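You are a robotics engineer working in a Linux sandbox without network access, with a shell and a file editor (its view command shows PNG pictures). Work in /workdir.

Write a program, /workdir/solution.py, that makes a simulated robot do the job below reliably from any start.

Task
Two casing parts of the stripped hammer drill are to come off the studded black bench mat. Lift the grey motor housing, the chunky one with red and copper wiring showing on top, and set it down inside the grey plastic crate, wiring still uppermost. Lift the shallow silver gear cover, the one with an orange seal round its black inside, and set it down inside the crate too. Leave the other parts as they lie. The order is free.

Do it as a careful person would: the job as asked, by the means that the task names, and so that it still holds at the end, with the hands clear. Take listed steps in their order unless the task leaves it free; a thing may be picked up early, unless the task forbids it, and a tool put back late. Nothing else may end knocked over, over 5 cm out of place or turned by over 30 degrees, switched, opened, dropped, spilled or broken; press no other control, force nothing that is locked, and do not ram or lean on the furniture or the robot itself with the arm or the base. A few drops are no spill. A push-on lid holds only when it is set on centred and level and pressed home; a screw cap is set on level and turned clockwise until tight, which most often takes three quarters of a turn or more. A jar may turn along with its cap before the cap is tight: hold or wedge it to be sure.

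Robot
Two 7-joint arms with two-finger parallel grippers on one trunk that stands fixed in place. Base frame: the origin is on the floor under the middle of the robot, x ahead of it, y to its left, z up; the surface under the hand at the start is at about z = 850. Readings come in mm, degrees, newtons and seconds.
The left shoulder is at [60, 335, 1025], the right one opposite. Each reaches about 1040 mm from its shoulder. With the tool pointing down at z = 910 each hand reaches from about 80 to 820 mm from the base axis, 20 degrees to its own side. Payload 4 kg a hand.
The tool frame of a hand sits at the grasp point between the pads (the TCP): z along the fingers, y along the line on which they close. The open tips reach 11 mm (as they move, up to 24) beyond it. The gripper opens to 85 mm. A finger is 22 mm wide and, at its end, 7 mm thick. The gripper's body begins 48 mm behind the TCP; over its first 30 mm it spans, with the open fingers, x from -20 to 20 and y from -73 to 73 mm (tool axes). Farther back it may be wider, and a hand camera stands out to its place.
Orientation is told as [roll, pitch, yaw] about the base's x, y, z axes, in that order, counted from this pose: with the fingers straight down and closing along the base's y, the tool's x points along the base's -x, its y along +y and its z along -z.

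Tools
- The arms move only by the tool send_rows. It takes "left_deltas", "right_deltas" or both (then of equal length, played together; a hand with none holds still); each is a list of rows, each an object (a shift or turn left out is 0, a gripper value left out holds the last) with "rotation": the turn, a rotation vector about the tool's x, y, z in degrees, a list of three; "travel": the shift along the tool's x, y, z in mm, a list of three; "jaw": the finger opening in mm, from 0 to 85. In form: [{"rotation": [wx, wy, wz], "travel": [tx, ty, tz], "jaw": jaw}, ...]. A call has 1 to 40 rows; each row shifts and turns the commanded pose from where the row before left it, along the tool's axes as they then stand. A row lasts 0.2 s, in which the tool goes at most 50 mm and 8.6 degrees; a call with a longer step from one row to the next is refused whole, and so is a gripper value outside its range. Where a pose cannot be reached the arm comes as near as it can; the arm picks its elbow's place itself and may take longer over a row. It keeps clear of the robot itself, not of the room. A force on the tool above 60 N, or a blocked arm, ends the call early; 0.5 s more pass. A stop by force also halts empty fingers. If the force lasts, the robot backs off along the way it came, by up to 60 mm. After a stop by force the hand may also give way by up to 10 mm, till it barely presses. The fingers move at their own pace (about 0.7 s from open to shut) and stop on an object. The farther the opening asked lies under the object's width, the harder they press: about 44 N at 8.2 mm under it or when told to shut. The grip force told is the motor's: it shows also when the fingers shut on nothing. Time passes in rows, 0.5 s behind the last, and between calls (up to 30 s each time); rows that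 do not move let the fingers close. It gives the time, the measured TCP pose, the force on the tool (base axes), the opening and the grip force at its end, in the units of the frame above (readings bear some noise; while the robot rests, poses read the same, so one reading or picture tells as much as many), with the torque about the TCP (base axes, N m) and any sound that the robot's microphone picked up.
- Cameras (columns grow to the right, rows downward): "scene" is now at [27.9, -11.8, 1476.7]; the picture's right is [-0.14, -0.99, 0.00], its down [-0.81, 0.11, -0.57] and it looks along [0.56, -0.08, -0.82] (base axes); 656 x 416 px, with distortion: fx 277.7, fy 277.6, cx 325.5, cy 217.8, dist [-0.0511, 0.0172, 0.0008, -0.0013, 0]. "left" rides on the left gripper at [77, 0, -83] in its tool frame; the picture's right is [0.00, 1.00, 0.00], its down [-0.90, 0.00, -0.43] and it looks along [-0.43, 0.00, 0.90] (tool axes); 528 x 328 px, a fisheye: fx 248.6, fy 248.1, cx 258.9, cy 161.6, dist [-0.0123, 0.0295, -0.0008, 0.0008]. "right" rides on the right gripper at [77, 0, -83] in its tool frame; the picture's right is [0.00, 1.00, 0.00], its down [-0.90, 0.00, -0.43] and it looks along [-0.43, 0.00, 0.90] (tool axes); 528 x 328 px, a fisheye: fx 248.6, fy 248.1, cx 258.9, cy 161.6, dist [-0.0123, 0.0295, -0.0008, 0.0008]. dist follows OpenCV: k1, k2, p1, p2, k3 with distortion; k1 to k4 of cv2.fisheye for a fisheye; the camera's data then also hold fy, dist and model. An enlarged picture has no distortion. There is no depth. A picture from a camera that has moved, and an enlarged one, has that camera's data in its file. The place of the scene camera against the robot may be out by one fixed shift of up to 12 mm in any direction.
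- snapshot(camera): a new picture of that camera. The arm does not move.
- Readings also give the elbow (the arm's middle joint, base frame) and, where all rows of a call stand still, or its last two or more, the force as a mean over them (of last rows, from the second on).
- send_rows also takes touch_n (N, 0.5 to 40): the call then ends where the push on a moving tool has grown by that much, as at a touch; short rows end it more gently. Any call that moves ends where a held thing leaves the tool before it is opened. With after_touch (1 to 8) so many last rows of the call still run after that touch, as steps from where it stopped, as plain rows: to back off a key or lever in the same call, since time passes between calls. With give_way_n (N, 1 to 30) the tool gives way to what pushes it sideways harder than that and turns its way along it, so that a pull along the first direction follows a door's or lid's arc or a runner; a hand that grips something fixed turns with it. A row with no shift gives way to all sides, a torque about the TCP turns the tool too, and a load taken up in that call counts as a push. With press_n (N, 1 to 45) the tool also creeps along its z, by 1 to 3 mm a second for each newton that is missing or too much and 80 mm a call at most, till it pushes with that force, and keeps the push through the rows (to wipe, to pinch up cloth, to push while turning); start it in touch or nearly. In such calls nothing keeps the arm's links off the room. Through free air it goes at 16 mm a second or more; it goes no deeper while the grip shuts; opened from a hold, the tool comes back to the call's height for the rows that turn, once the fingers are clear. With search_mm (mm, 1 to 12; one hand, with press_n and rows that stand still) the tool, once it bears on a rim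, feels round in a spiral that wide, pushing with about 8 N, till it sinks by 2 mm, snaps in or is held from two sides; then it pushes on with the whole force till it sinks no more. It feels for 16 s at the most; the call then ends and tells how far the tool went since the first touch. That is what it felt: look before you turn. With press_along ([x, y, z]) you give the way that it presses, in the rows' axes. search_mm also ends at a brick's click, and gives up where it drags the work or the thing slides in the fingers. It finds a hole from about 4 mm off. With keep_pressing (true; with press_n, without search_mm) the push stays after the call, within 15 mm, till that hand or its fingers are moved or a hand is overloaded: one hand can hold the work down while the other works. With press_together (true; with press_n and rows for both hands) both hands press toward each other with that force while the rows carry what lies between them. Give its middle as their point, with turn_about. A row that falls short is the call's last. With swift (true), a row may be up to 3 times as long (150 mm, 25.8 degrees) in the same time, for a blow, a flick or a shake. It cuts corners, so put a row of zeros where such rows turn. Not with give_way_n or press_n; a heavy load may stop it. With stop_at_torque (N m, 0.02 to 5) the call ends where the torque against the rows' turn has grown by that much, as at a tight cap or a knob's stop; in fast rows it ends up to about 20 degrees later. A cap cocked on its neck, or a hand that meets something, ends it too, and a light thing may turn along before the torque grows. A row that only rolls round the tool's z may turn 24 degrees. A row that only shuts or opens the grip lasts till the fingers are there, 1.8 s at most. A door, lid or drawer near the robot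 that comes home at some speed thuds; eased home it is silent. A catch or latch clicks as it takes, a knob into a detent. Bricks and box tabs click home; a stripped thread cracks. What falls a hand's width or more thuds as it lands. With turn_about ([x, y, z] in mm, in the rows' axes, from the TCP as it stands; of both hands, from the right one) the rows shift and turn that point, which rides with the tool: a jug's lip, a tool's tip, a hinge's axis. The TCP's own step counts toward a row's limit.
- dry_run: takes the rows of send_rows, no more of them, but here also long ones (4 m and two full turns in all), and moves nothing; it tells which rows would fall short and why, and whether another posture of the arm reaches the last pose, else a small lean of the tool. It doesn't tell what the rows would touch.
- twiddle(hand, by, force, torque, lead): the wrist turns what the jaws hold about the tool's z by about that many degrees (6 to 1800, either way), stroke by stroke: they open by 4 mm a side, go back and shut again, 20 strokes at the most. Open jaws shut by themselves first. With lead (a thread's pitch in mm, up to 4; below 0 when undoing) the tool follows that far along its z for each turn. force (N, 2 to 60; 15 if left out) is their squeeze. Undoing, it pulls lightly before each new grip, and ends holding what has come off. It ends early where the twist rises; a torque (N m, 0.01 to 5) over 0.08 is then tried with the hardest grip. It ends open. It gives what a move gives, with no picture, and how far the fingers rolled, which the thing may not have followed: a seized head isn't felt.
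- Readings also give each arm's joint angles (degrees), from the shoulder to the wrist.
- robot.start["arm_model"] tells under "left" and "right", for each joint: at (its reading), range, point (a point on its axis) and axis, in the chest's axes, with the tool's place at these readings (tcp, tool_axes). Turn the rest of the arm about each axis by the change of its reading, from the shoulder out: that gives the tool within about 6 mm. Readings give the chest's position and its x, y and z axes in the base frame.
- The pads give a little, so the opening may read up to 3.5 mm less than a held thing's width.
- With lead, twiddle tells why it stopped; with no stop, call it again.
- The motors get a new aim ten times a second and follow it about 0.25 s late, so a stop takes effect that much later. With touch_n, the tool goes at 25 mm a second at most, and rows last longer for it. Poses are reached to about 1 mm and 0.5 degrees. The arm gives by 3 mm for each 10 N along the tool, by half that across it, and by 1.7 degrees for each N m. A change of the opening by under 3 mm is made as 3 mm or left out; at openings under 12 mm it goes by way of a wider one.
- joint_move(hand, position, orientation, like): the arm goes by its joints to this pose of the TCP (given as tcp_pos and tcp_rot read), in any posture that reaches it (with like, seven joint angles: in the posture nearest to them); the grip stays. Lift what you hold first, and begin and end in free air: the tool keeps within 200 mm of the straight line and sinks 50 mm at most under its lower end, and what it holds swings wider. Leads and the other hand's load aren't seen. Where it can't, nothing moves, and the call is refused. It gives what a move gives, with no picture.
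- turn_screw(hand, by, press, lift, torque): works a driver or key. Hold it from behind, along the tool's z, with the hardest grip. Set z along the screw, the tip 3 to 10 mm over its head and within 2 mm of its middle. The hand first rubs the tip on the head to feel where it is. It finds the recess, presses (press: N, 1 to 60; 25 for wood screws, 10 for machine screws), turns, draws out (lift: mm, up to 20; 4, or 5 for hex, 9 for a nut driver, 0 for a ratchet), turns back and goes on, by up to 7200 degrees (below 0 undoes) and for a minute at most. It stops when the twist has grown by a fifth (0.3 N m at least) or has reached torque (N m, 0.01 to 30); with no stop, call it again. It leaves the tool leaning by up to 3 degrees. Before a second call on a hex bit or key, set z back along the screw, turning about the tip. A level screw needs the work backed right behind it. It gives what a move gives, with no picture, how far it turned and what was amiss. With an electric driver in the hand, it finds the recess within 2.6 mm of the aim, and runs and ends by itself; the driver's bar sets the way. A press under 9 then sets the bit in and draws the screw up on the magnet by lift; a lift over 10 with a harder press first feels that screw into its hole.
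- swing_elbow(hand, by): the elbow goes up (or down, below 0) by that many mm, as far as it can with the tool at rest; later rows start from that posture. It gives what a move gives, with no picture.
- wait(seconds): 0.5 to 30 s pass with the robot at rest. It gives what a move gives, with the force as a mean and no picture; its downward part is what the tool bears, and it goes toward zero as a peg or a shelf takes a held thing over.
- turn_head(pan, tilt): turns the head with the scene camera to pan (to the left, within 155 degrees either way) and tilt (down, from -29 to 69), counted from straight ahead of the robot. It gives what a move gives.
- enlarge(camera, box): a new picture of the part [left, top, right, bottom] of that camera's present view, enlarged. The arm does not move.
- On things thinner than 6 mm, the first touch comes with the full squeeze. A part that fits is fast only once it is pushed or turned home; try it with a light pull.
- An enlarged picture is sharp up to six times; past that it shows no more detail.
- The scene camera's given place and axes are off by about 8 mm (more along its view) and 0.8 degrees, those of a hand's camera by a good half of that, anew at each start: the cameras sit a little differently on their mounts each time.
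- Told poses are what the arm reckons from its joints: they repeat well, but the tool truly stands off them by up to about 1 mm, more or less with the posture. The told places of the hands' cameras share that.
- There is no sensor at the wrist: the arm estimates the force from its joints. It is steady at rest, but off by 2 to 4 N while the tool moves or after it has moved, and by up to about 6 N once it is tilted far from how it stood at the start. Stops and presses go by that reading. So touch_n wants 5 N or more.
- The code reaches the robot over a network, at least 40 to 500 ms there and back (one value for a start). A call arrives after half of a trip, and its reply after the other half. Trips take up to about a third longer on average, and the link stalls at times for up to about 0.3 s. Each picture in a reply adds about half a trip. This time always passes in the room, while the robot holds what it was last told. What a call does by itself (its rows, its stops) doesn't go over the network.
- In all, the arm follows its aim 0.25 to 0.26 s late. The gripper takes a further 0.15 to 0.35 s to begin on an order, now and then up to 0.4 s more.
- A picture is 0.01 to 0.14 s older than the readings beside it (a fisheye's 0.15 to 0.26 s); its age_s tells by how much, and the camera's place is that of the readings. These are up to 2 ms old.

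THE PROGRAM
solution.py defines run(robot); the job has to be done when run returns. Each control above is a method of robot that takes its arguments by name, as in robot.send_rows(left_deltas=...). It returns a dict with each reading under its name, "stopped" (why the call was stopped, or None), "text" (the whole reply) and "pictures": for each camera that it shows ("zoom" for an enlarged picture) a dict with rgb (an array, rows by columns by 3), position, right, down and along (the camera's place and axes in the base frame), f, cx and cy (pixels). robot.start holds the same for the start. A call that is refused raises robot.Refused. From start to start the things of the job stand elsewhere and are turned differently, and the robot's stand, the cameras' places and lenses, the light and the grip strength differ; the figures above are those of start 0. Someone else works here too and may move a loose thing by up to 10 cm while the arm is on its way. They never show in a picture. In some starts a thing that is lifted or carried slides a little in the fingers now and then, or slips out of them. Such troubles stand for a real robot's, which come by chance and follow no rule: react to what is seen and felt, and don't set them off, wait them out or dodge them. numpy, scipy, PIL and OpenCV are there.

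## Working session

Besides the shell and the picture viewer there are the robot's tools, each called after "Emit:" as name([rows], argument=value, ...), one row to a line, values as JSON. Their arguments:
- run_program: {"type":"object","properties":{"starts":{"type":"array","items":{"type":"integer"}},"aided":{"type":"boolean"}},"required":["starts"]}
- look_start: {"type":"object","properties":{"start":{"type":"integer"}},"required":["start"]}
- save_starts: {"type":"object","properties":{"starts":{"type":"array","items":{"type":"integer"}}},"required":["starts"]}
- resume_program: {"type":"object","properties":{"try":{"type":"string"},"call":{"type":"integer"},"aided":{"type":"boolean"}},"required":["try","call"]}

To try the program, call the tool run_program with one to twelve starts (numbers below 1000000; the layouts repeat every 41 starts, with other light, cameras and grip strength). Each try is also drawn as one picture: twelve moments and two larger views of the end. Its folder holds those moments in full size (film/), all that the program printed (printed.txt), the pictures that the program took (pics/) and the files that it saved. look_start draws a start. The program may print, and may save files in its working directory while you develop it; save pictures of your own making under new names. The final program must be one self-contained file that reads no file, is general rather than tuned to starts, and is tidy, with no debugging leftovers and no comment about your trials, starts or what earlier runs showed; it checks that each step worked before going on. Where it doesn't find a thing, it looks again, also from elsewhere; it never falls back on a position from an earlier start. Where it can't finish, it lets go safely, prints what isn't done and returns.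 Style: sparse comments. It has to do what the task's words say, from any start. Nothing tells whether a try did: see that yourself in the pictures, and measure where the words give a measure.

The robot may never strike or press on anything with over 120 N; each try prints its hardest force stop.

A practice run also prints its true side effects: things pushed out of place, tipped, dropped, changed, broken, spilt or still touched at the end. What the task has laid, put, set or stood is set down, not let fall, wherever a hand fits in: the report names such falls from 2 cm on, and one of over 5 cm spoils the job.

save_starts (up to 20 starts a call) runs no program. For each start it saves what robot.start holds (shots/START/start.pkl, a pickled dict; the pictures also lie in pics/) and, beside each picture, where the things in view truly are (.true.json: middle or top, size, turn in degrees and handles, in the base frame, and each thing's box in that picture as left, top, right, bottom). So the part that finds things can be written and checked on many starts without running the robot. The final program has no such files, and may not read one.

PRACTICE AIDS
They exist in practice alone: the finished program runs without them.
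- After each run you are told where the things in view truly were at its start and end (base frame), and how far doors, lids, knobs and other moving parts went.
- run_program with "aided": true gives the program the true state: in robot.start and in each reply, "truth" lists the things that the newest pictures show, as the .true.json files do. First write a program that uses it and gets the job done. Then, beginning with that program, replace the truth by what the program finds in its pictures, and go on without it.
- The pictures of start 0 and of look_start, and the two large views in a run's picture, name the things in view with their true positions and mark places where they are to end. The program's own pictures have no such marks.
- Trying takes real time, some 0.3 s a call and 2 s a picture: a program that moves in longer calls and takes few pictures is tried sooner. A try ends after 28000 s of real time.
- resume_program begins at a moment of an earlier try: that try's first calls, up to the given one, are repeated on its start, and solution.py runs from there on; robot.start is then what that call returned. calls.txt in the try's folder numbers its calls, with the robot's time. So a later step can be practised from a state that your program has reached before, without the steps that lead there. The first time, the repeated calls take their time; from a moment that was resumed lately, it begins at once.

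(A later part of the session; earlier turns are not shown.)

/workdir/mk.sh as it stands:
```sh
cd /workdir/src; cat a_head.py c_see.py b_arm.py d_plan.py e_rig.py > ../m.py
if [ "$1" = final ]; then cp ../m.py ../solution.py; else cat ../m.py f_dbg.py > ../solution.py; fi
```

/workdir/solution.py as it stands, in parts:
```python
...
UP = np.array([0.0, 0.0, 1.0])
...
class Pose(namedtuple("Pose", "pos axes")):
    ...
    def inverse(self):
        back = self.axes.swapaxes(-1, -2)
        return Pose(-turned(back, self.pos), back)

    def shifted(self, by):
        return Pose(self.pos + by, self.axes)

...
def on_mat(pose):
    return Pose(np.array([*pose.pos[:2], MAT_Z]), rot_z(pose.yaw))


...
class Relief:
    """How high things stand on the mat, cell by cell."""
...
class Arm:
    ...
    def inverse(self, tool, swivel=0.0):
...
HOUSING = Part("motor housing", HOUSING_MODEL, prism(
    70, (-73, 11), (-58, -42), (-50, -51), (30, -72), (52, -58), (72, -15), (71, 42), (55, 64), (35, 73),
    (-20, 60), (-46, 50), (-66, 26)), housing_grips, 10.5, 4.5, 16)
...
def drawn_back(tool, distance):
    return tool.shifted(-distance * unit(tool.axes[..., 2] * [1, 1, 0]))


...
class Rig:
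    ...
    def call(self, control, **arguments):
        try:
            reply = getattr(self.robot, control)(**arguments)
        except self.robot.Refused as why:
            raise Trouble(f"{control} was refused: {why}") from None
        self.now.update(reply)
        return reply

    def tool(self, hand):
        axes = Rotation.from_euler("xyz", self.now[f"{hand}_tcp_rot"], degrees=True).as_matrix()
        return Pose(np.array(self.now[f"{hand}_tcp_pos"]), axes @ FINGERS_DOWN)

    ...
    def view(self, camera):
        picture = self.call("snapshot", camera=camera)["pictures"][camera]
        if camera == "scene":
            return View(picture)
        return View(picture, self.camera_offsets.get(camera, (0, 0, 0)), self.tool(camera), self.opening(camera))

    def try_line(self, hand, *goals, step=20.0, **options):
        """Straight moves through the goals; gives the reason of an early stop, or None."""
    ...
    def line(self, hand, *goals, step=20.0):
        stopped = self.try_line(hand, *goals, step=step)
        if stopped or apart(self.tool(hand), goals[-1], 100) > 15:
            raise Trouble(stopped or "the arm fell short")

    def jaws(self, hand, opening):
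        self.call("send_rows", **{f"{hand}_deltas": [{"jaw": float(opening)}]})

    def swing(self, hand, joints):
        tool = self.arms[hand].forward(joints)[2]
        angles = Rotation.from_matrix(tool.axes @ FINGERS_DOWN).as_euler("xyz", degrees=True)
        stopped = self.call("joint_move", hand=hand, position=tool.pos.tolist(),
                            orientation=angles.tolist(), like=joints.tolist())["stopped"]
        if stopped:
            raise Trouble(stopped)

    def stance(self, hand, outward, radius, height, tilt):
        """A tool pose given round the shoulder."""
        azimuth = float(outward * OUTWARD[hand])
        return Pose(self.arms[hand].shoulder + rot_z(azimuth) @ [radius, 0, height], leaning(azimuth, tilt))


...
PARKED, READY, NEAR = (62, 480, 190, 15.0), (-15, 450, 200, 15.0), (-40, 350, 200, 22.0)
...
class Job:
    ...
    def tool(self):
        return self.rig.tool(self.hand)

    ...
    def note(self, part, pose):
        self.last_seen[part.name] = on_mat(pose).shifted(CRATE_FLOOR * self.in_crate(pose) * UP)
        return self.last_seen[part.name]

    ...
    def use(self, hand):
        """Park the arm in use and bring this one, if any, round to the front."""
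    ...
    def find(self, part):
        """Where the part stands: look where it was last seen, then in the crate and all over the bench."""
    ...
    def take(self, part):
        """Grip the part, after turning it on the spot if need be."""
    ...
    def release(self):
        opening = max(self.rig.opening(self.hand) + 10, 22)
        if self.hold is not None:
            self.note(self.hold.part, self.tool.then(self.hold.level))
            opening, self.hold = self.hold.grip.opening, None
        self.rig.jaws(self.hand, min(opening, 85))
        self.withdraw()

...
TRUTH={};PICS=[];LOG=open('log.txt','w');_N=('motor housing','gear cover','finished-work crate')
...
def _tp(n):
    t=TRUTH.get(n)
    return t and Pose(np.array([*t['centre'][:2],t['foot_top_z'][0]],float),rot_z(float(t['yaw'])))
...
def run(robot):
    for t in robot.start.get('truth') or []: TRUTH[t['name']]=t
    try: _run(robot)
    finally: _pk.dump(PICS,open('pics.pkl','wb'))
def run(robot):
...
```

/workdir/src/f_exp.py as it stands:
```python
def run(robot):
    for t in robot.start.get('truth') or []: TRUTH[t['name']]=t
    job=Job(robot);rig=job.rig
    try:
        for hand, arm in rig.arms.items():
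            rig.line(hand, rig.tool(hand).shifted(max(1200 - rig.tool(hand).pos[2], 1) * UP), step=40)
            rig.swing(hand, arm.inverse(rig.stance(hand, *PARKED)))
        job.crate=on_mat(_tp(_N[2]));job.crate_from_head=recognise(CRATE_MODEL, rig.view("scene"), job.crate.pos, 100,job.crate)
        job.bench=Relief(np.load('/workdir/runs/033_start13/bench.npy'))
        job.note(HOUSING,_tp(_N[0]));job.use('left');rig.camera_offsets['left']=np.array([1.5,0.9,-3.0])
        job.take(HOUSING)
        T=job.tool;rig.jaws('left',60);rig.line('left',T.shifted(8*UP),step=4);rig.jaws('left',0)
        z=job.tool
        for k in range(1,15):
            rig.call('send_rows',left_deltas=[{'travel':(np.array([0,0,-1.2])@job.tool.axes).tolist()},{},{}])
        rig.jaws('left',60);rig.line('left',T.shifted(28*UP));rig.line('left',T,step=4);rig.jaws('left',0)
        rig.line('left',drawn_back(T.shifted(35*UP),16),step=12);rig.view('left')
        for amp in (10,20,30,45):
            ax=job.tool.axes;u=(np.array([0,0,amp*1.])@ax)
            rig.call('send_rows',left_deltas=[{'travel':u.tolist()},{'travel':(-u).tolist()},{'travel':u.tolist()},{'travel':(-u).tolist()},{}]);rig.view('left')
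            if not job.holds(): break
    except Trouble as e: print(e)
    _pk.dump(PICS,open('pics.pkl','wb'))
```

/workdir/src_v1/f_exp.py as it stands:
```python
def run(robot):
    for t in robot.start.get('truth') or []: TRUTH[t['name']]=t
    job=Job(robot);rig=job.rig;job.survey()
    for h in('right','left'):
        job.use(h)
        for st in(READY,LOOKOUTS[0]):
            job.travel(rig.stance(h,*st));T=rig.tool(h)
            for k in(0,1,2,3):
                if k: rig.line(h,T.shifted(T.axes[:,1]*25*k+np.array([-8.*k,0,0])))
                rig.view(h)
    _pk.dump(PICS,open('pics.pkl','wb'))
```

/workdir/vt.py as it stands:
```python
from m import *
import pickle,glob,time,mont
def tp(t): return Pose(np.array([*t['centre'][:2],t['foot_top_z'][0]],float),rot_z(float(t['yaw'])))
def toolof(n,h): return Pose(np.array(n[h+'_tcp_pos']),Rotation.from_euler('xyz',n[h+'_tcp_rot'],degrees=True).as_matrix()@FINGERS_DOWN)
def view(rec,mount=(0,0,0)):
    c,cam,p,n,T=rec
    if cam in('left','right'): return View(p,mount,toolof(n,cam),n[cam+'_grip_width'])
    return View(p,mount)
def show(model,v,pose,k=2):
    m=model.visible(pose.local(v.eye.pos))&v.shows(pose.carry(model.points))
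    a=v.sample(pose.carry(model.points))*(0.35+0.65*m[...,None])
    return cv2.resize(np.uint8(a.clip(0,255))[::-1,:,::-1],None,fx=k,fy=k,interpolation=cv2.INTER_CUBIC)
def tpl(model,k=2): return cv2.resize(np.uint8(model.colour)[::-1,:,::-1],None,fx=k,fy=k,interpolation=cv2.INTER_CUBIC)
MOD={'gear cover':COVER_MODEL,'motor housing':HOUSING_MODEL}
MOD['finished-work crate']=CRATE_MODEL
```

```bash
cd /workdir; cut -c1-150 runs/036_start13/log.txt | sed -n '18,$p'
```

```text
41.6 send_rows left [867.6, 140.0, 940.9] [0.3, 54.0, 165.5] F [1.8, -5.7, 0.7] w 60.5 0.1 q [-15, 67, -66, 73, 109, 38, -64]  
43.4 send_rows left [867.9, 142.0, 941.7] [0.1, 54.1, 165.4] F [-1.2, -2.7, 2.2] w 52.4 20.7 q [-15, 67, -66, 73, 109, 38, -64]  
43.4 pic 3 left [('motor', [872.0, 136.0, 894.0], -90.0, 0), ('gear ', [921.0, -174.0, 865.0], 86.0, 0), ('finis', [366.0, -290.0, 935.0], 88.0, 0)]
   saw motor [0.57] ([868.6, 133.8, 850.7], -90.1) ('err', [-3.4, -2.2, 0.7], -0.1)
45.8 send_rows left [867.8, 142.0, 941.5] [0.1, 54.0, 165.3] F [0.3, -4.3, -2.3] w 60.5 0.0 q [-15, 67, -66, 73, 109, 38, -64]  
47.1 send_rows left [868.0, 141.1, 946.2] [1.0, 53.6, 166.1] F [0.5, -4.3, -2.3] w 60.5 0.3 q [-15, 67, -66, 73, 106, 38, -62]  
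48.9 send_rows left [868.4, 142.1, 946.5] [0.8, 53.6, 166.0] F [0.3, -2.2, -2.4] w 52.0 21.3 q [-15, 66, -66, 73, 106, 38, -62]  
50.2 send_rows left [868.3, 142.1, 946.5] [0.8, 53.6, 166.0] F [0.6, -2.1, -1.2] w 52.0 20.7 q [-15, 66, -66, 73, 106, 38, -62]  
51.5 send_rows left [868.2, 142.0, 946.4] [0.7, 54.0, 165.9] F [0.0, -1.5, 0.5] w 52.0 21.0 q [-15, 66, -66, 73, 107, 38, -63]  
52.8 send_rows left [868.2, 142.0, 946.4] [0.6, 54.0, 165.8] F [0.2, -1.8, 1.3] w 52.0 20.9 q [-15, 66, -66, 73, 108, 38, -63]  
54.1 send_rows left [868.2, 142.0, 946.4] [0.5, 54.1, 165.8] F [0.0, -1.3, 2.1] w 52.0 20.4 q [-15, 66, -66, 73, 108, 38, -63]  
55.4 send_rows left [868.2, 142.0, 946.4] [0.5, 54.1, 165.8] F [-0.5, -1.2, 3.1] w 52.0 21.3 q [-15, 66, -66, 73, 108, 38, -64]  
56.7 send_rows left [868.1, 142.0, 946.3] [0.4, 54.2, 165.7] F [-0.5, -1.3, 4.1] w 52.0 20.6 q [-15, 66, -66, 73, 108, 38, -64]  
58.0 send_rows left [868.1, 142.0, 946.3] [0.3, 54.3, 165.6] F [-0.9, -1.0, 6.3] w 52.0 20.4 q [-15, 66, -66, 73, 108, 38, -64]  
59.2 send_rows left [868.0, 142.0, 946.2] [0.1, 54.4, 165.5] F [-1.4, -0.9, 7.0] w 52.0 20.5 q [-15, 66, -66, 74, 109, 38, -64]  
60.5 send_rows left [868.0, 142.0, 946.2] [0.0, 54.5, 165.4] F [-1.8, -0.9, 7.9] w 52.0 20.1 q [-15, 66, -66, 74, 109, 38, -64]  
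61.8 send_rows left [868.0, 142.0, 946.2] [0.0, 54.6, 165.4] F [-2.1, -0.6, 8.8] w 52.0 20.7 q [-15, 66, -66, 74, 109, 38, -65]  
63.1 send_rows left [868.0, 142.0, 946.2] [0.0, 54.6, 165.4] F [-2.6, -0.6, 9.4] w 52.0 20.9 q [-15, 66, -66, 74, 109, 38, -65]  
64.4 send_rows left [867.9, 142.0, 946.1] [-0.2, 54.8, 165.2] F [-3.2, -0.6, 11.6] w 52.0 20.4 q [-15, 66, -66, 74, 110, 38, -65]  
65.7 send_rows left [867.9, 141.9, 946.0] [-0.4, 54.8, 165.1] F [-3.3, -0.4, 12.3] w 51.7 19.8 q [-15, 66, -66, 74, 110, 38, -66]  
67.0 send_rows left [867.9, 141.9, 946.0] [-0.4, 54.9, 165.0] F [-3.6, -0.4, 13.8] w 51.7 21.1 q [-15, 66, -66, 74, 110, 37, -66]  
69.5 send_rows left [867.7, 141.8, 945.9] [-0.6, 54.9, 164.8] F [0.7, -4.3, -2.7] w 60.5 0.0 q [-15, 66, -65, 74, 110, 37, -66]  
70.6 send_rows left [867.5, 141.4, 952.8] [1.2, 52.8, 166.3] F [-1.4, -3.6, -1.5] w 60.5 0.1 q [-15, 66, -66, 72, 103, 38, -60]  
```

```bash
cd /workdir && python - <<'E'
s=open('src/f_exp.py').read()
s=s.replace("range(1,15)","range(1,12)").replace("[0,0,-1.2]","[0,0,-3.]")
s=s.replace("rig.jaws('left',60);rig.line('left',T.shifted(28*UP));rig.line('left',T,step=4);rig.jaws('left',0)",
"rig.call('send_rows',left_deltas=[{'travel':(np.array([0,0,30.])@job.tool.axes).tolist()}]);rig.jaws('left',60);rig.try_line('left',T.shifted(28*UP));rig.try_line('left',T.shifted(-10*UP),step=2,touch_n=6);rig.jaws('left',0)")
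open('src/f_exp.py','w').write(s)
E
sh mk.sh; cat src/f_exp.py >> solution.py
```

```text
(no output)
```

Emit:
run_program(starts=[13], aided=true)

```text
start 13: the program ran to its end; ended at 75 s after 39 calls; force stops 0; side effects: motor housing was let fall 3 cm into its place; picture: runs/037_start13/film.png
truly, at the start (base frame, mm): motor housing middle [872.0, 136.0, 894.0], turned -90.0 degrees; parts crate top [366.0, -290.0, 862.0], turned 88.0 degrees; gear cover middle [921.0, -174.0, 865.0], turned 86.0 degrees; finished-work crate middle [366.0, -290.0, 935.0], turned 88.0 degrees; small digital scale tare button middle [439.0, 585.0, 759.0], slid to -0.0 (shut 0.0, open 2.0); hammer cord middle [630.0, 376.0, 862.0]; hammer gear case middle [670.0, -44.0, 894.0], turned -67.0 degrees; crank gear in the case middle [614.0, 56.0, 917.0], turned to -0.0 degrees (shut 0.0, open 360.0); small digital scale middle [525.0, 640.0, 749.0], turned -90.0 degrees
truly, at the end (base frame, mm): motor housing middle [878.0, 140.0, 894.0], turned -84.0 degrees; parts crate top [366.0, -290.0, 862.0], turned 88.0 degrees; gear cover middle [921.0, -174.0, 865.0], turned 86.0 degrees; ribbed clamp block middle [809.0, 227.0, 858.0], turned -90.0 degrees; flange screw middle [841.0, 36.0, 856.0], turned -150.0 degrees; long hex bolt middle [768.0, 233.0, 856.0], turned -116.0 degrees; hammer armature middle [696.0, 109.0, 893.0], turned to -0.0 degrees (shut 0.0, open 360.0); 150 mm driver bit middle [998.0, 95.0, 853.0], turned -75.0 degrees; rubber grommet middle [844.0, 314.0, 857.0], turned -62.0 degrees; flange screw middle [792.0, -6.0, 856.0], turned 94.0 degrees; hammer side handle middle [939.0, 287.0, 869.0], turned -90.0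 degrees; motor cover middle [925.0, -13.0, 873.0], turned -90.0 degrees; oval bearing flange middle [789.0, 309.0, 856.0], turned -90.0 degrees; 160 mm driver bit middle [935.0, 2.0, 853.0], turned 87.0 degrees; thick 185 mm driver bit middle [1040.0, 119.0, 853.0], turned -43.0 degrees; flange screw middle [817.0, -37.0, 856.0], turned 178.0 degrees
truly, parts that move: small digital scale tare button slides from 0 (shut) to 2 (open) mm: -0 at the start, -0 to -0 on the way, -0 at the end; crank gear in the case turns from 0 (shut) to 360 (open) degrees: -0 at the start, -0 to -0 on the way, -0 at the end; ball bearing started in its seat slides from 0 (shut) to 6 (open) mm: 0 at the start, 0 to 0 on the way, 0 at the end; hammer armature turns from 0 (shut) to 360 (open) degrees: -0 at the start, -0 to -0 on the way, -0 at the end
```

```bash
cd /workdir; cut -c1-150 runs/037_start13/log.txt | sed -n '22,$p'
```

```text
45.5 send_rows left [867.3, 142.2, 941.2] [-0.4, 54.0, 165.1] F [0.4, -3.6, -2.7] w 59.8 0.1 q [-15, 67, -66, 73, 109, 38, -64]  
46.8 send_rows left [867.2, 140.9, 946.7] [-0.4, 54.0, 165.1] F [-0.3, -4.3, -2.3] w 59.8 0.2 q [-15, 66, -66, 73, 108, 38, -64]  
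48.6 send_rows left [867.4, 142.3, 946.8] [0.1, 54.1, 165.5] F [0.4, -3.0, -2.0] w 51.7 20.8 q [-15, 66, -66, 73, 108, 38, -64]  
49.9 send_rows left [867.3, 142.3, 946.7] [0.0, 54.3, 165.5] F [-0.6, -2.4, 0.9] w 51.7 21.0 q [-15, 66, -66, 74, 108, 38, -64]  
51.2 send_rows left [867.3, 142.3, 946.7] [-0.1, 54.4, 165.5] F [-3.9, -1.1, 3.6] w 51.7 21.1 q [-15, 66, -66, 74, 109, 38, -64]  
52.5 send_rows left [867.2, 142.2, 946.6] [-0.3, 54.6, 165.3] F [-5.0, -0.8, 6.5] w 51.7 20.8 q [-15, 66, -66, 74, 110, 38, -65]  
53.8 send_rows left [867.2, 142.2, 946.5] [-0.6, 54.8, 165.1] F [-5.9, -1.0, 9.1] w 51.7 21.1 q [-15, 66, -66, 74, 110, 38, -66]  
55.1 send_rows left [867.0, 142.1, 946.3] [-1.0, 55.1, 164.7] F [-4.8, -1.4, 11.5] w 51.7 20.9 q [-15, 66, -66, 74, 111, 38, -66]  
56.4 send_rows left [866.8, 142.1, 946.2] [-1.2, 55.3, 164.6] F [-5.2, -0.9, 14.7] w 51.7 20.3 q [-15, 66, -65, 75, 112, 38, -67]  
57.7 send_rows left [866.7, 142.1, 946.1] [-1.6, 55.5, 164.3] F [-6.2, -0.7, 17.4] w 51.7 20.0 q [-15, 66, -65, 75, 112, 38, -68]  
59.0 send_rows left [866.8, 142.4, 945.1] [-1.4, 55.4, 164.3] F [-6.9, -0.8, 19.2] w 51.7 20.3 q [-15, 66, -65, 75, 112, 38, -67]  
60.2 send_rows left [866.9, 142.2, 942.0] [-1.5, 55.4, 164.1] F [-7.8, -1.5, 19.0] w 52.0 20.4 q [-15, 67, -65, 75, 112, 37, -68]  
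61.5 send_rows left [866.8, 142.3, 940.8] [-1.9, 55.5, 163.7] F [-8.0, -0.8, 21.3] w 52.0 20.6 q [-15, 67, -65, 75, 113, 37, -68]  
62.8 send_rows left [866.8, 142.3, 940.7] [-1.9, 55.7, 163.7] F [-8.8, -0.8, 24.2] w 52.0 20.8 q [-15, 67, -65, 75, 114, 37, -69]  
63.7 send_rows left [867.5, 142.2, 941.1] [-1.4, 53.6, 163.9] F [-1.6, -2.3, -3.9] w 52.0 21.3 q [-15, 67, -66, 73, 108, 38, -62]  
65.4 send_rows left [867.8, 141.0, 943.8] [0.5, 54.0, 165.7] F [-0.7, -4.8, -1.4] w 59.8 0.0 q [-15, 67, -66, 73, 108, 38, -64]  
66.5 send_rows left [867.0, 143.0, 969.8] [-0.4, 54.0, 165.0] F [-0.4, -3.5, -2.2] w 59.8 0.0 q [-15, 64, -67, 72, 104, 39, -60]  
71.0 send_rows left [869.2, 142.6, 940.3] [-0.5, 54.0, 164.8] F [0.2, -4.6, 0.5] w 59.8 0.2 q [-15, 66, -65, 73, 108, 37, -64] stopped in row 19 (left
72.7 send_rows left [868.3, 141.8, 941.3] [-0.9, 54.2, 164.9] F [-0.2, -5.4, 1.7] w 52.4 20.2 q [-15, 66, -64, 73, 109, 37, -65]  
74.2 send_rows left [852.4, 146.0, 984.3] [0.2, 54.1, 165.5] F [-0.7, -5.2, -0.5] w 45.6 1.8 q [-17, 62, -66, 75, 103, 38, -62]  
74.2 pic 4 left [('motor', [878.0, 140.0, 894.0], -84.0, 0), ('gear ', [921.0, -174.0, 865.0], 86.0, 0), ('finis', [366.0, -290.0, 935.0], 88.0, 0)]
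75.0 send_rows left [852.4, 146.5, 976.1] [0.3, 53.6, 165.6] F [-0.6, -5.1, -2.3] w 0.0 11.3 q [-16, 62, -66, 75, 103, 38, -62] stopped in row 1 (left
75.0 pic 5 left [('motor', [878.0, 140.0, 894.0], -84.0, 0), ('gear ', [921.0, -174.0, 865.0], 86.0, 0), ('finis', [366.0, -290.0, 935.0], 88.0, 0)]
```

```bash
cd /workdir && cat > src/f_exp.py <<'E'
def run(robot):
    for t in robot.start.get('truth') or []: TRUTH[t['name']]=t
    job=Job(robot);rig=job.rig
    try:
        for hand, arm in rig.arms.items():
            rig.line(hand, rig.tool(hand).shifted(max(1200 - rig.tool(hand).pos[2], 1) * UP), step=40)
            rig.swing(hand, arm.inverse(rig.stance(hand, *PARKED)))
        job.crate=on_mat(_tp(_N[2]))
        job.bench=Relief(np.zeros(Relief.PLACES.shape[:2]))
        job.note(HOUSING,_tp(_N[0]));job.use('left')
        J=rig.jaws
        for ask in (47.5,48.5,48.5,49.5):
            rig.jaws=lambda h,o:J(h,o or ask)
            job.misses=[];job.take(HOUSING);T=job.tool
            try:
                rig.line('left',drawn_back(T.shifted(35*UP),16),step=12);rig.view('left')
                rig.line('left',drawn_back(T.shifted(90*UP),16),step=36);rig.view('left')
                rig.line('left',drawn_back(T.shifted(35*UP),16),step=36);rig.view('left')
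                rig.try_line('left',T,T.shifted(-10*UP),step=4,touch_n=15)
            except Trouble as e: print(ask,e)
            job.release();job.find(HOUSING)
    except Trouble as e: print(e)
    _pk.dump(PICS,open('pics.pkl','wb'))
E
sh mk.sh; cat src/f_exp.py >> solution.py
```

```text
(no output)
```

Emit:
run_program(starts=[24], aided=true)

```text
start 24: the program ran to its end; ended at 198 s after 92 calls; force stops 0; side effects: none; picture: runs/038_start24/film.png
truly, at the start (base frame, mm): motor housing middle [872.0, 186.0, 894.0], turned -90.0 degrees; parts crate top [513.0, -391.0, 862.0], turned 15.0 degrees; gear cover middle [954.0, -136.0, 865.0], turned -97.0 degrees; hammer cord middle [630.0, 426.0, 862.0]; finished-work crate middle [513.0, -391.0, 935.0], turned 15.0 degrees; small digital scale tare button middle [439.0, 635.0, 759.0], slid to -0.0 (shut 0.0, open 2.0); small digital scale middle [525.0, 690.0, 749.0], turned -90.0 degrees; cord clamp middle [704.0, 380.0, 853.0], turned -90.0 degrees; hammer plug middle [587.0, 265.0, 866.0], turned -60.0 degrees; 27 mm case screw middle [752.0, 345.0, 854.0], turned 81.0 degrees; oval bearing flange middle [789.0, 359.0, 856.0], turned -90.0 degrees; wired suppressor middle [815.0, 395.0, 857.0], turned -90.0 degrees; glued pad of job cards middle [480.0, 870.0, 744.0], turned -90.0 degrees; long hex bolt middle [768.0, 283.0, 856.0], turned -116.0 degrees
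truly, at the end (base frame, mm): motor housing middle [923.0, 184.0, 896.0], turned -77.0 degrees; parts crate top [513.0, -391.0, 862.0], turned 15.0 degrees; gear cover middle [954.0, -136.0, 865.0], turned -97.0 degrees; 150 mm driver bit middle [998.0, 145.0, 853.0], turned -75.0 degrees; flange screw middle [841.0, 86.0, 856.0], turned -150.0 degrees; ribbed clamp block middle [809.0, 277.0, 858.0], turned -90.0 degrees; thick 185 mm driver bit middle [1040.0, 169.0, 853.0], turned -43.0 degrees; motor cover middle [925.0, 37.0, 873.0], turned -90.0 degrees; 160 mm driver bit middle [935.0, 51.0, 853.0], turned 87.0 degrees; flat steel drift middle [1035.0, 116.0, 853.0], turned -62.0 degrees; hammer side handle middle [939.0, 337.0, 869.0], turned -90.0 degrees; cordless detail sander middle [1079.0, 232.0, 1081.0], turned 5.0 degrees; thin 185 mm driver bit middle [1004.0, 79.0, 853.0], turned 111.0 degrees; long hex bolt middle [768.0, 283.0, 856.0], turned -116.0 degrees; rubber grommet middle [844.0, 364.0, 857.0], turned -62.0 degrees; flange screw middle [792.0, 44.0, 856.0], turned 94.0 degrees
truly, parts that move: small digital scale tare button slides from 0 (shut) to 2 (open) mm: -0 at the start, -0 to -0 on the way, -0 at the end; crank gear in the case turns from 0 (shut) to 360 (open) degrees: -0 at the start, -0 to -0 on the way, -0 at the end; hammer armature turns from 0 (shut) to 360 (open) degrees: -0 at the start, -0 to -0 on the way, -0 at the end; sander switch slides from 0 (shut) to 7 (open) mm: 0 at the start, 0 to 0 on the way, 0 at the end
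```

```bash
cd /workdir; cut -c1-150 runs/038_start24/log.txt | sed -n '18,$p' | grep -v "saw "; python hl.py 038_start24
```

```text
   calibrate {'left': [-3.3, -2.0, 0.7]}
53.2 pic 3 left [('motor', [872.0, 186.0, 894.0], -90.0, 0), ('gear ', [954.0, -136.0, 865.0], -97.0, 0), ('finis', [513.0, -391.0, 935.0], 15.0, 0)]
57.5 send_rows left [872.1, 190.5, 969.5] [0.1, 52.1, 165.8] F [0.0, 1.0, 1.3] w 60.5 0.1 q [-20, 65, -69, 71, 97, 38, -51]  
57.5 pic 4 left [('motor', [872.0, 186.0, 894.0], -90.0, 0), ('gear ', [954.0, -136.0, 865.0], -97.0, 0), ('finis', [513.0, -391.0, 935.0], 15.0, 0)]
59.5 send_rows left [870.7, 190.4, 963.2] [0.0, 51.7, 165.1] F [-1.1, -0.1, 0.9] w 60.5 0.1 q [-20, 65, -69, 71, 97, 38, -50]  
63.4 send_rows left [871.0, 190.3, 942.4] [-0.3, 52.4, 165.4] F [0.2, 0.5, 3.3] w 60.5 0.0 q [-20, 66, -66, 73, 102, 36, -56] stopped in row 14 (left 
64.6 send_rows left [870.6, 190.3, 942.3] [-0.5, 52.1, 165.1] F [1.4, 0.0, 5.2] w 60.5 0.2 q [-20, 66, -66, 73, 102, 36, -56]  
66.3 send_rows left [869.9, 191.9, 943.2] [-0.6, 52.0, 165.1] F [0.7, 1.0, 5.1] w 52.4 18.1 q [-20, 66, -66, 73, 101, 36, -55]  
66.3 pic 5 left [('motor', [872.0, 186.0, 894.0], -90.0, 0), ('gear ', [954.0, -136.0, 865.0], -97.0, 0), ('finis', [513.0, -391.0, 935.0], 15.0, 0)]
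70.0 send_rows left [855.3, 194.9, 974.9] [0.0, 51.4, 165.5] F [-1.4, 2.0, -12.6] w 52.1 16.1 q [-21, 62, -68, 74, 96, 38, -52]  
70.0 pic 6 left [('motor', [866.0, 187.0, 923.0], -86.0, 15), ('gear ', [954.0, -136.0, 865.0], -97.0, 0), ('finis', [513.0, -391.0, 935.0], 15.0, 0)]
71.8 send_rows left [853.9, 195.6, 1033.0] [-0.3, 52.1, 165.4] F [-0.8, 0.7, -11.2] w 52.1 15.9 q [-22, 59, -72, 71, 89, 42, -45]  
71.8 pic 7 left [('motor', [865.0, 188.0, 982.0], -86.0, 15), ('gear ', [954.0, -136.0, 865.0], -97.0, 0), ('finis', [513.0, -391.0, 935.0], 15.0, 0)]
73.6 send_rows left [853.9, 195.9, 978.5] [-0.3, 52.2, 165.3] F [-0.9, 1.9, -9.1] w 52.1 16.2 q [-22, 62, -68, 75, 97, 37, -54]  
73.6 pic 8 left [('motor', [865.0, 188.0, 927.0], -86.0, 14), ('gear ', [954.0, -136.0, 865.0], -97.0, 0), ('finis', [513.0, -391.0, 935.0], 15.0, 0)]
77.9 send_rows left [874.5, 192.4, 949.9] [-0.9, 53.2, 165.0] F [-0.3, 0.3, -9.5] w 51.5 15.6 q [-20, 66, -66, 73, 102, 35, -56] stopped in row 13 (le
80.1 send_rows left [874.7, 191.9, 948.2] [-1.0, 53.2, 164.9] F [-0.2, 0.8, 2.4] w 60.5 0.0 q [-20, 66, -65, 73, 102, 35, -56]  
82.5 send_rows left [874.5, 191.1, 988.7] [-1.0, 53.2, 164.9] F [-0.6, 1.8, 0.3] w 60.5 0.1 q [-20, 63, -68, 70, 96, 38, -50]  
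82.5 pic 9 left [('motor', [882.0, 185.0, 894.0], -86.0, 0), ('gear ', [954.0, -136.0, 865.0], -97.0, 0), ('finis', [513.0, -391.0, 935.0], 15.0, 0)]
   choose_pick ('left', np.float64(75.6), 'skew', 0, 'tilt', 54.0, 'sw', 60.0, 'pull', 16, -37.4)
85.6 joint_move left [813.7, 203.3, 1018.6] [0.0, 54.0, 169.0] F [-0.4, 0.6, 0.2] w 60.5 0.1 q [-26, 57, -72, 84, 103, 42, -65]  
86.8 send_rows left [813.7, 203.3, 1018.6] [0.0, 54.0, 168.9] F [-0.2, 0.7, 0.1] w 60.5 0.0 q [-26, 57, -72, 84, 103, 42, -65]  
86.8 pic 10 left [('motor', [882.0, 185.0, 894.0], -86.0, 0), ('gear ', [954.0, -136.0, 865.0], -97.0, 0), ('finis', [513.0, -391.0, 935.0], 15.0, 0)]
90.4 send_rows left [880.6, 189.3, 969.1] [0.0, 54.0, 168.9] F [0.4, 1.2, 0.9] w 60.5 0.0 q [-18, 66, -68, 71, 104, 40, -59]  
90.4 pic 11 left [('motor', [882.0, 185.0, 894.0], -86.0, 0), ('gear ', [954.0, -136.0, 865.0], -97.0, 0), ('finis', [513.0, -391.0, 935.0], 15.0, 0)]
92.4 send_rows left [881.4, 191.0, 962.0] [0.0, 54.0, 168.4] F [0.3, -0.5, 2.8] w 60.5 0.0 q [-19, 66, -68, 71, 105, 39, -59]  
96.7 send_rows left [881.2, 190.7, 941.8] [-0.3, 54.2, 168.7] F [-0.9, 0.1, 1.8] w 60.5 0.3 q [-18, 67, -66, 73, 109, 38, -63] stopped in row 17 (left
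97.8 send_rows left [880.9, 190.7, 941.9] [0.1, 54.0, 168.8] F [1.0, -0.4, 5.0] w 60.5 0.4 q [-18, 67, -66, 72, 108, 38, -63]  
99.2 send_rows left [879.7, 191.0, 943.0] [-0.4, 54.0, 168.3] F [-1.1, 0.4, 4.7] w 52.4 18.2 q [-18, 67, -66, 73, 108, 38, -63]  
99.2 pic 12 left [('motor', [882.0, 185.0, 894.0], -86.0, 0), ('gear ', [954.0, -136.0, 865.0], -97.0, 0), ('finis', [513.0, -391.0, 935.0], 15.0, 0)]
102.7 send_rows left [864.0, 194.6, 974.6] [0.0, 53.8, 168.7] F [-1.4, 0.8, -11.7] w 51.5 16.4 q [-20, 63, -67, 75, 104, 39, -62]  
102.7 pic 13 left [('motor', [876.0, 186.0, 923.0], -82.0, 15), ('gear ', [954.0, -136.0, 865.0], -97.0, 0), ('finis', [513.0, -391.0, 935.0], 15.0, 0
104.5 send_rows left [864.4, 193.5, 1033.3] [0.0, 53.7, 168.7] F [-0.1, 1.4, -10.6] w 51.5 16.4 q [-20, 60, -71, 71, 95, 43, -52]  
104.5 pic 14 left [('motor', [876.0, 186.0, 982.0], -82.0, 14), ('gear ', [954.0, -136.0, 865.0], -97.0, 0), ('finis', [513.0, -391.0, 935.0], 15.0, 0
106.4 send_rows left [864.0, 194.3, 977.7] [-0.2, 54.2, 168.6] F [-1.1, 1.0, -8.0] w 51.5 16.1 q [-20, 63, -68, 75, 105, 39, -62]  
106.4 pic 15 left [('motor', [876.0, 187.0, 927.0], -82.0, 14), ('gear ', [954.0, -136.0, 865.0], -97.0, 0), ('finis', [513.0, -391.0, 935.0], 15.0, 0
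110.9 send_rows left [885.6, 191.0, 950.5] [-1.1, 55.8, 167.7] F [-0.7, -0.1, -8.2] w 51.5 18.1 q [-18, 66, -65, 73, 110, 36, -65] stopped in row 13 (
113.6 send_rows left [884.4, 191.6, 947.2] [-1.1, 55.7, 167.7] F [-2.5, 0.5, 1.5] w 60.5 0.1 q [-18, 66, -65, 73, 111, 36, -66]  
115.1 send_rows left [884.0, 191.0, 987.7] [-1.0, 55.7, 167.8] F [-1.1, 1.8, -1.6] w 60.5 0.1 q [-18, 63, -66, 71, 103, 37, -60]  
115.1 pic 16 left [('motor', [896.0, 184.0, 894.0], -82.0, 0), ('gear ', [954.0, -136.0, 865.0], -97.0, 0), ('finis', [513.0, -391.0, 935.0], 15.0, 0)
   choose_pick ('left', np.float64(75.6), 'skew', 0, 'tilt', 54.0, 'sw', -60.0, 'pull', 16, -43.5)
122.7 joint_move left [494.7, 213.6, 1224.9] [0.1, 15.0, 165.1] F [0.7, 0.8, 0.5] w 60.5 0.0 q [11, 9, -5, 65, 1, 90, -1]  
128.9 joint_move left [825.1, 198.1, 1017.9] [0.4, 53.8, 172.7] F [-1.4, -0.5, -1.7] w 60.5 0.1 q [47, 56, 75, 85, -100, 44, 61]  
130.0 send_rows left [825.0, 198.2, 1018.0] [0.4, 53.8, 172.7] F [-1.4, -0.5, -1.8] w 60.5 0.0 q [47, 56, 75, 85, -100, 44, 61]  
130.0 pic 17 left [('motor', [896.0, 184.0, 894.0], -82.0, 0), ('gear ', [954.0, -136.0, 865.0], -97.0, 0), ('finis', [513.0, -391.0, 935.0], 15.0, 0)
134.3 send_rows left [894.5, 189.3, 970.8] [0.1, 54.1, 173.0] F [-1.8, 1.5, 0.0] w 60.5 0.0 q [40, 65, 72, 70, -101, 41, 53]  
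134.3 pic 18 left [('motor', [896.0, 184.0, 894.0], -82.0, 0), ('gear ', [954.0, -136.0, 865.0], -97.0, 0), ('finis', [513.0, -391.0, 935.0], 15.0, 0)
136.3 send_rows left [893.2, 188.6, 963.1] [-0.3, 54.1, 172.6] F [-2.1, 1.4, 0.6] w 60.5 0.0 q [40, 65, 71, 71, -102, 40, 54]  
140.2 send_rows left [893.3, 188.8, 941.8] [-0.8, 54.3, 172.0] F [-1.2, 0.9, 1.4] w 60.5 0.0 q [40, 67, 70, 72, -106, 39, 59] stopped in row 15 (left 
141.3 send_rows left [893.3, 189.1, 942.2] [0.1, 54.0, 172.6] F [-0.1, 0.8, 4.5] w 60.5 0.6 q [39, 66, 69, 72, -105, 39, 58]  
142.8 send_rows left [893.0, 189.9, 943.3] [0.1, 54.1, 172.6] F [-0.8, 0.8, 5.5] w 52.4 18.3 q [39, 66, 69, 72, -105, 39, 58]  
142.8 pic 19 left [('motor', [896.0, 184.0, 894.0], -82.0, 0), ('gear ', [954.0, -136.0, 865.0], -97.0, 0), ('finis', [513.0, -391.0, 935.0], 15.0, 0)
146.2 send_rows left [877.2, 191.6, 974.4] [0.4, 53.4, 172.8] F [0.4, 1.6, -11.1] w 51.5 16.2 q [41, 62, 70, 74, -100, 41, 56]  
146.2 pic 20 left [('motor', [889.0, 184.0, 923.0], -79.0, 14), ('gear ', [954.0, -136.0, 865.0], -97.0, 0), ('finis', [513.0, -391.0, 935.0], 15.0, 0
148.2 send_rows left [876.6, 192.9, 1032.0] [0.1, 54.3, 172.6] F [-1.3, 1.5, -9.9] w 51.5 16.4 q [41, 59, 74, 71, -94, 44, 50]  
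148.2 pic 21 left [('motor', [889.0, 186.0, 981.0], -79.0, 15), ('gear ', [954.0, -136.0, 865.0], -97.0, 0), ('finis', [513.0, -391.0, 935.0], 15.0, 0
150.1 send_rows left [877.7, 191.5, 979.4] [0.2, 54.3, 172.6] F [-1.1, 2.0, -10.0] w 51.5 16.1 q [41, 63, 72, 75, -102, 41, 57]  
150.1 pic 22 left [('motor', [890.0, 185.0, 928.0], -79.0, 14), ('gear ', [954.0, -136.0, 865.0], -97.0, 0), ('finis', [513.0, -391.0, 935.0], 15.0, 0
154.2 send_rows left [897.6, 189.2, 951.3] [-0.4, 55.2, 172.2] F [-0.6, 2.2, -7.8] w 51.5 18.6 q [39, 66, 69, 72, -106, 38, 59] stopped in row 13 (lef
156.5 send_rows left [897.6, 188.9, 948.3] [-0.5, 55.2, 172.1] F [0.2, 1.4, 1.1] w 60.5 0.2 q [39, 66, 69, 72, -106, 38, 60]  
158.2 send_rows left [896.8, 189.5, 989.1] [-0.5, 55.2, 172.1] F [-0.6, 0.4, -0.7] w 60.5 0.1 q [39, 63, 70, 70, -99, 40, 54]  
158.2 pic 23 left [('motor', [908.0, 183.0, 896.0], -79.0, 2), ('gear ', [954.0, -136.0, 865.0], -97.0, 0), ('finis', [513.0, -391.0, 935.0], 15.0, 0)
   choose_pick ('left', np.float64(75.6), 'skew', 0, 'tilt', 54.0, 'sw', -60.0, 'pull', 16, -48.8)
161.0 joint_move left [837.0, 193.5, 1018.9] [0.2, 54.2, 176.2] F [-0.5, 2.9, 0.7] w 60.5 0.0 q [47, 55, 72, 82, -94, 37, 53]  
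162.2 send_rows left [837.2, 194.3, 1018.3] [0.1, 54.1, 176.1] F [-0.4, 3.1, 0.7] w 60.5 0.1 q [47, 56, 72, 82, -94, 37, 53]  
162.2 pic 24 left [('motor', [908.0, 183.0, 896.0], -79.0, 2), ('gear ', [954.0, -136.0, 865.0], -97.0, 0), ('finis', [513.0, -391.0, 935.0], 15.0, 0)
166.5 send_rows left [906.4, 188.9, 970.3] [0.0, 53.9, 176.7] F [-1.5, 0.8, 0.4] w 60.5 0.0 q [39, 65, 68, 66, -92, 36, 43]  
166.5 pic 25 left [('motor', [908.0, 183.0, 896.0], -79.0, 2), ('gear ', [954.0, -136.0, 865.0], -97.0, 0), ('finis', [513.0, -391.0, 935.0], 15.0, 0)
174.3 send_rows left [906.0, 189.0, 963.0] [0.0, 54.0, 175.9] F [-1.0, 1.2, 1.4] w 60.5 0.2 q [39, 65, 68, 67, -95, 36, 46]  
178.2 send_rows left [906.0, 190.0, 942.8] [0.0, 54.0, 175.9] F [0.0, 1.2, 2.8] w 60.5 0.0 q [38, 66, 66, 68, -97, 34, 50] stopped in row 15 (left han
179.4 send_rows left [904.9, 189.0, 943.1] [-0.2, 54.2, 175.6] F [1.6, 2.9, 3.9] w 60.5 0.1 q [39, 66, 66, 69, -98, 34, 50]  
181.1 send_rows left [904.7, 190.2, 943.6] [-1.0, 54.3, 175.1] F [0.6, 3.0, 4.6] w 52.1 18.3 q [39, 66, 66, 69, -98, 34, 50]  
181.1 pic 26 left [('motor', [909.0, 183.0, 896.0], -79.0, 2), ('gear ', [954.0, -136.0, 865.0], -97.0, 0), ('finis', [513.0, -391.0, 935.0], 15.0, 0)
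184.5 send_rows left [888.8, 190.2, 975.6] [-0.1, 54.0, 175.8] F [-1.0, 0.8, -12.7] w 52.1 17.1 q [40, 62, 67, 71, -94, 35, 49]  
184.5 pic 27 left [('motor', [902.0, 183.0, 926.0], -77.0, 16), ('gear ', [954.0, -136.0, 865.0], -97.0, 0), ('finis', [513.0, -391.0, 935.0], 15.0, 0
186.3 send_rows left [888.8, 192.2, 1031.8] [-1.1, 53.8, 175.0] F [0.1, 0.4, -11.1] w 52.1 17.5 q [41, 60, 73, 67, -87, 41, 40]  
186.3 pic 28 left [('motor', [901.0, 185.0, 984.0], -77.0, 15), ('gear ', [954.0, -136.0, 865.0], -97.0, 0), ('finis', [513.0, -391.0, 935.0], 15.0, 0
188.1 send_rows left [888.9, 190.2, 980.1] [-1.1, 54.6, 175.1] F [0.2, 2.1, -8.6] w 52.1 17.4 q [41, 62, 68, 72, -94, 35, 50]  
188.1 pic 29 left [('motor', [902.0, 184.0, 930.0], -77.0, 15), ('gear ', [954.0, -136.0, 865.0], -97.0, 0), ('finis', [513.0, -391.0, 935.0], 15.0, 0
192.7 send_rows left [909.5, 189.3, 950.8] [-1.2, 56.4, 174.7] F [0.3, 1.5, -7.0] w 51.5 17.2 q [39, 66, 66, 70, -102, 32, 54] stopped in row 13 (left
196.0 send_rows left [908.3, 189.8, 947.9] [-1.1, 56.3, 174.8] F [-1.0, 1.8, 1.7] w 60.8 0.0 q [39, 66, 66, 70, -102, 32, 55]  
197.5 send_rows left [908.6, 189.7, 987.7] [-1.2, 56.3, 174.7] F [-1.4, 0.7, -1.7] w 60.8 0.0 q [39, 63, 67, 68, -95, 34, 48]  
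197.5 pic 30 left [('motor', [923.0, 184.0, 896.0], -77.0, 2), ('gear ', [954.0, -136.0, 865.0], -97.0, 0), ('finis', [513.0, -391.0, 935.0], 15.0, 0)
== 038_start24
66.3 motor l N18 tilt52 |0,0d,w52.4 s35 |3,15d,w52.1 s58 |2,15d,w52.1 s55 |2,14d,w52.1 s35 s2
99.2 motor l N18 tilt54 |0,0d,w52.4 s35 |3,15d,w51.5 s59 |2,14d,w51.5 s56 |2,14d,w51.5 s35 s4
142.8 motor l N18 tilt54 |0,0d,w52.4 s35 |2,14d,w51.5 s58 |2,15d,w51.5 s53 |2,14d,w51.5 s35 s3
181.1 motor l N18 tilt54 |0,2d,w52.1 s36 |2,16d,w52.1 s56 |0,15d,w52.1 s52 |2,15d,w52.1 s36 s3
```

```bash
cd /workdir && grep -n -A22 "def move_to_crate" src_v1/e_rig.py; grep -n -B3 -A14 "left the tool" runs/025_start3/log.txt | cut -c1-170 | sed -n 1,30p; cat runs/025_start3/printed.txt; grep -l "left the tool\|slipped" runs/*/printed.txt
```

```text
408:    def move_to_crate(self, part, side):
409-        failures = 0
410-        for attempt in range(12):
411-            try:
412-                pose = self.find(part, side)
413-                if self.lies_in_crate(pose):
414-                    self.in_crate[part.name] = self.crate.inverse().then(pose), part.hull
415-                    return
416-                self.deliver(self.take(part, 4 * max(failures - 1, 0)), fussy=attempt < 3)
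417-            except Trouble as why:
418-                print(f"{part.name}: {why}")
419-                failures += 1
420-                self.let_go()
421-
422-    def check_crate(self, parts):
423-        """The parts that are not seen standing in the crate."""
424-        view = self.view_crate()
425-        floor = self.crate.pos + CRATE_FLOOR * UP
426-        poses = [recognise(part.model, view, floor, 200, self.last_seen.get(part.name)) for part in parts]
427-        return [part for part, pose in zip(parts, poses) if pose is None or not self.lies_in_crate(pose)]
428-
429-
430-def run(robot):
55-106.6 pic 12 scene [('motor', [772.0, 186.0, 894.0], -90.0, 0), ('gear ', [317.0, -423.0, 1072.0], -178.0, 15), ('finis', [340.0, -330.0, 935.0], -90.0, 0)]
56-   rest 0.75 [326.6, -340.0, 858.9] 89.9
57-   crate_has_moved False
58:114.2 send_rows right [347.9, -428.4, 1024.9] [0.5, 24.0, 58.0] F [-0.5, 1.6, -0.2] w 0.0 24.1 q [2, 10, 1, 105, 20, 80, -129] stopped in row 23 (right hand): the held
59-115.7 send_rows right [347.6, -428.5, 1025.1] [0.5, 24.0, 58.0] F [-0.5, 1.9, -0.3] w 22.0 0.0 q [2, 10, 1, 105, 20, 80, -129]  
60-117.1 send_rows right [347.8, -428.6, 1070.0] [0.4, 23.9, 58.0] F [0.7, 0.6, -1.3] w 22.0 0.2 q [2, 7, 1, 99, 20, 88, -126]  
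61-117.1 pic 13 right [('motor', [772.0, 186.0, 894.0], -90.0, 0), ('gear ', [325.0, -425.0, 877.0], 179.0, 0), ('finis', [340.0, -330.0, 935.0], -90.0, 0)]
62-   saw gear  [0.68] ([325.9, -427.5, 863.0], 178.5) ('err', [0.9, -2.5, 1.0], -0.5)
63-125.4 joint_move right [494.9, -213.3, 1224.3] [-0.2, 14.8, -165.0] F [0.3, 1.2, -2.2] w 22.0 0.1 q [12, 9, -3, 65, 0, 91, 0]  
64-129.7 joint_move right [285.1, -753.9, 1215.1] [-0.1, 14.8, 118.1] F [1.0, 2.7, -1.0] w 22.0 0.0 q [-61, 13, 1, 62, -1, 90, 1]  
65-133.9 joint_move left [494.7, 213.6, 1225.2] [-0.1, 14.9, 165.2] F [-1.3, 1.0, -1.8] w 85.2 0.0 q [12, 9, -4, 65, 1, 91, -1]  
66-138.5 joint_move left [658.7, 169.8, 1119.9] [-0.1, 49.8, 164.9] F [-0.5, 1.0, 0.9] w 85.2 0.1 q [-35, 31, -76, 98, 71, 39, -55]  
67-138.5 pic 14 left [('motor', [772.0, 186.0, 894.0], -90.0, 0), ('gear ', [325.0, -425.0, 877.0], 179.0, 0), ('finis', [340.0, -330.0, 935.0], -90.0, 0)]
68-   saw motor [0.6, 0.26, 0.22, 0.23, 0.22, 0.26] ([768.2, 188.6, 851.6], -90.7) ('err', [-3.8, 2.6, 1.6], -0.7)
69-   spot_in_crate ([384.0, -262.0, 956.0], -36.0, 25.0, 33.8)
70-   choose_pick ('left', 84.0, 'skew', 0, 'tilt', 26.0, 'sw', -50.0, 9.7)
71-150.3 joint_move left [707.3, 182.0, 1080.7] [-0.3, 37.8, 168.8] F [-0.1, 0.4, -0.9] w 85.2 0.0 q [13, 24, 0, 81, 3, 37, -4]  
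72-154.0 joint_move left [740.8, 197.4, 1046.9] [-0.1, 25.8, 173.2] F [-1.6, 1.5, 1.2] w 85.2 0.1 q [39, 45, 64, 63, -49, 68, 22]  
--
106-191.7 pic 23 left [('motor', [321.0, 33.0, 1017.0], -169.0, 10), ('gear ', [325.0, -425.0, 877.0], 179.0, 0), ('finis', [340.0, -330.0, 935.0], -90.0, 0)]
107-   held 0.55 [321.3, 28.1, 973.3] tilt 10.2
108-   check_hold 1.1
109:199.8 send_rows left [326.1, 33.8, 963.8] [-0.5, 26.3, 93.3] F [-1.2, 4.0, 9.6] w 0.0 24.1 q [32, 8, 0, 122, -34, 39, 80] stopped in row 30 (left hand): the held thin
110-202.5 send_rows left [326.3, 33.6, 962.6] [-0.1, 26.3, 93.5] F [0.1, -0.5, -1.4] w 60.0 0.0 q [32, 8, 0, 121, -35, 40, 80]  
111-203.8 send_rows left [326.7, 33.1, 998.9] [-0.2, 26.3, 93.4] F [-2.4, 1.5, -1.9] w 60.0 0.0 q [32, 5, 1, 117, -30, 46, 74]  
112-203.8 pic 24 left [('motor', [320.0, 26.0, 894.0], -169.0, 0), ('gear ', [325.0, -425.0, 877.0], 179.0, 0), ('finis', [340.0, -330.0, 935.0], -90.0, 0)]
113-   saw motor [0.62] ([318.6, 27.8, 848.9], -169.4) ('err', [-1.4, 1.8, -1.1], -0.4)
114-   spot_in_crate ([324.0, -249.0, 955.0], -66.0, 25.0, 17.9)
115-   spot_in_crate ([366.0, -259.0, 955.0], -16.0, 0.0, 35.1)
116-   choose_pick ('right', 84.0, 'skew', 0, 'tilt', 10.0, 'sw', 0.0, 22.0)
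motor housing: stopped in row 6 (right hand): the held thing left the tool; the commanded pose is now the measured one
The gear cover and the motor housing stand in the crate.
runs/008_start13/printed.txt
runs/009_start13/printed.txt
runs/010_start13/printed.txt
runs/011_start13/printed.txt
runs/012_start0/printed.txt
runs/012_start14/printed.txt
runs/012_start2/printed.txt
runs/012_start7/printed.txt
runs/013_start2/printed.txt
runs/013_start7/printed.txt
runs/014_start13/printed.txt
runs/014_start2/printed.txt
runs/014_start7/printed.txt
runs/015_start13/printed.txt
runs/015_start14/printed.txt
runs/015_start2/printed.txt
runs/015_start7/printed.txt
runs/018_start7/printed.txt
runs/019_start2/printed.txt
runs/020_start2/printed.txt
runs/020_start45/printed.txt
runs/020_start7/printed.txt
runs/021_start3/printed.txt
runs/022_start0/printed.txt
runs/022_start13/printed.txt
runs/022_start45/printed.txt
runs/025_start0/printed.txt
runs/025_start3/printed.txt
runs/026_start0/printed.txt
runs/026_start13/printed.txt
runs/029_start13/printed.txt
runs/030_start13/printed.txt
runs/031_start3/printed.txt
runs/033_start13/printed.txt
runs/035_start13/printed.txt
```

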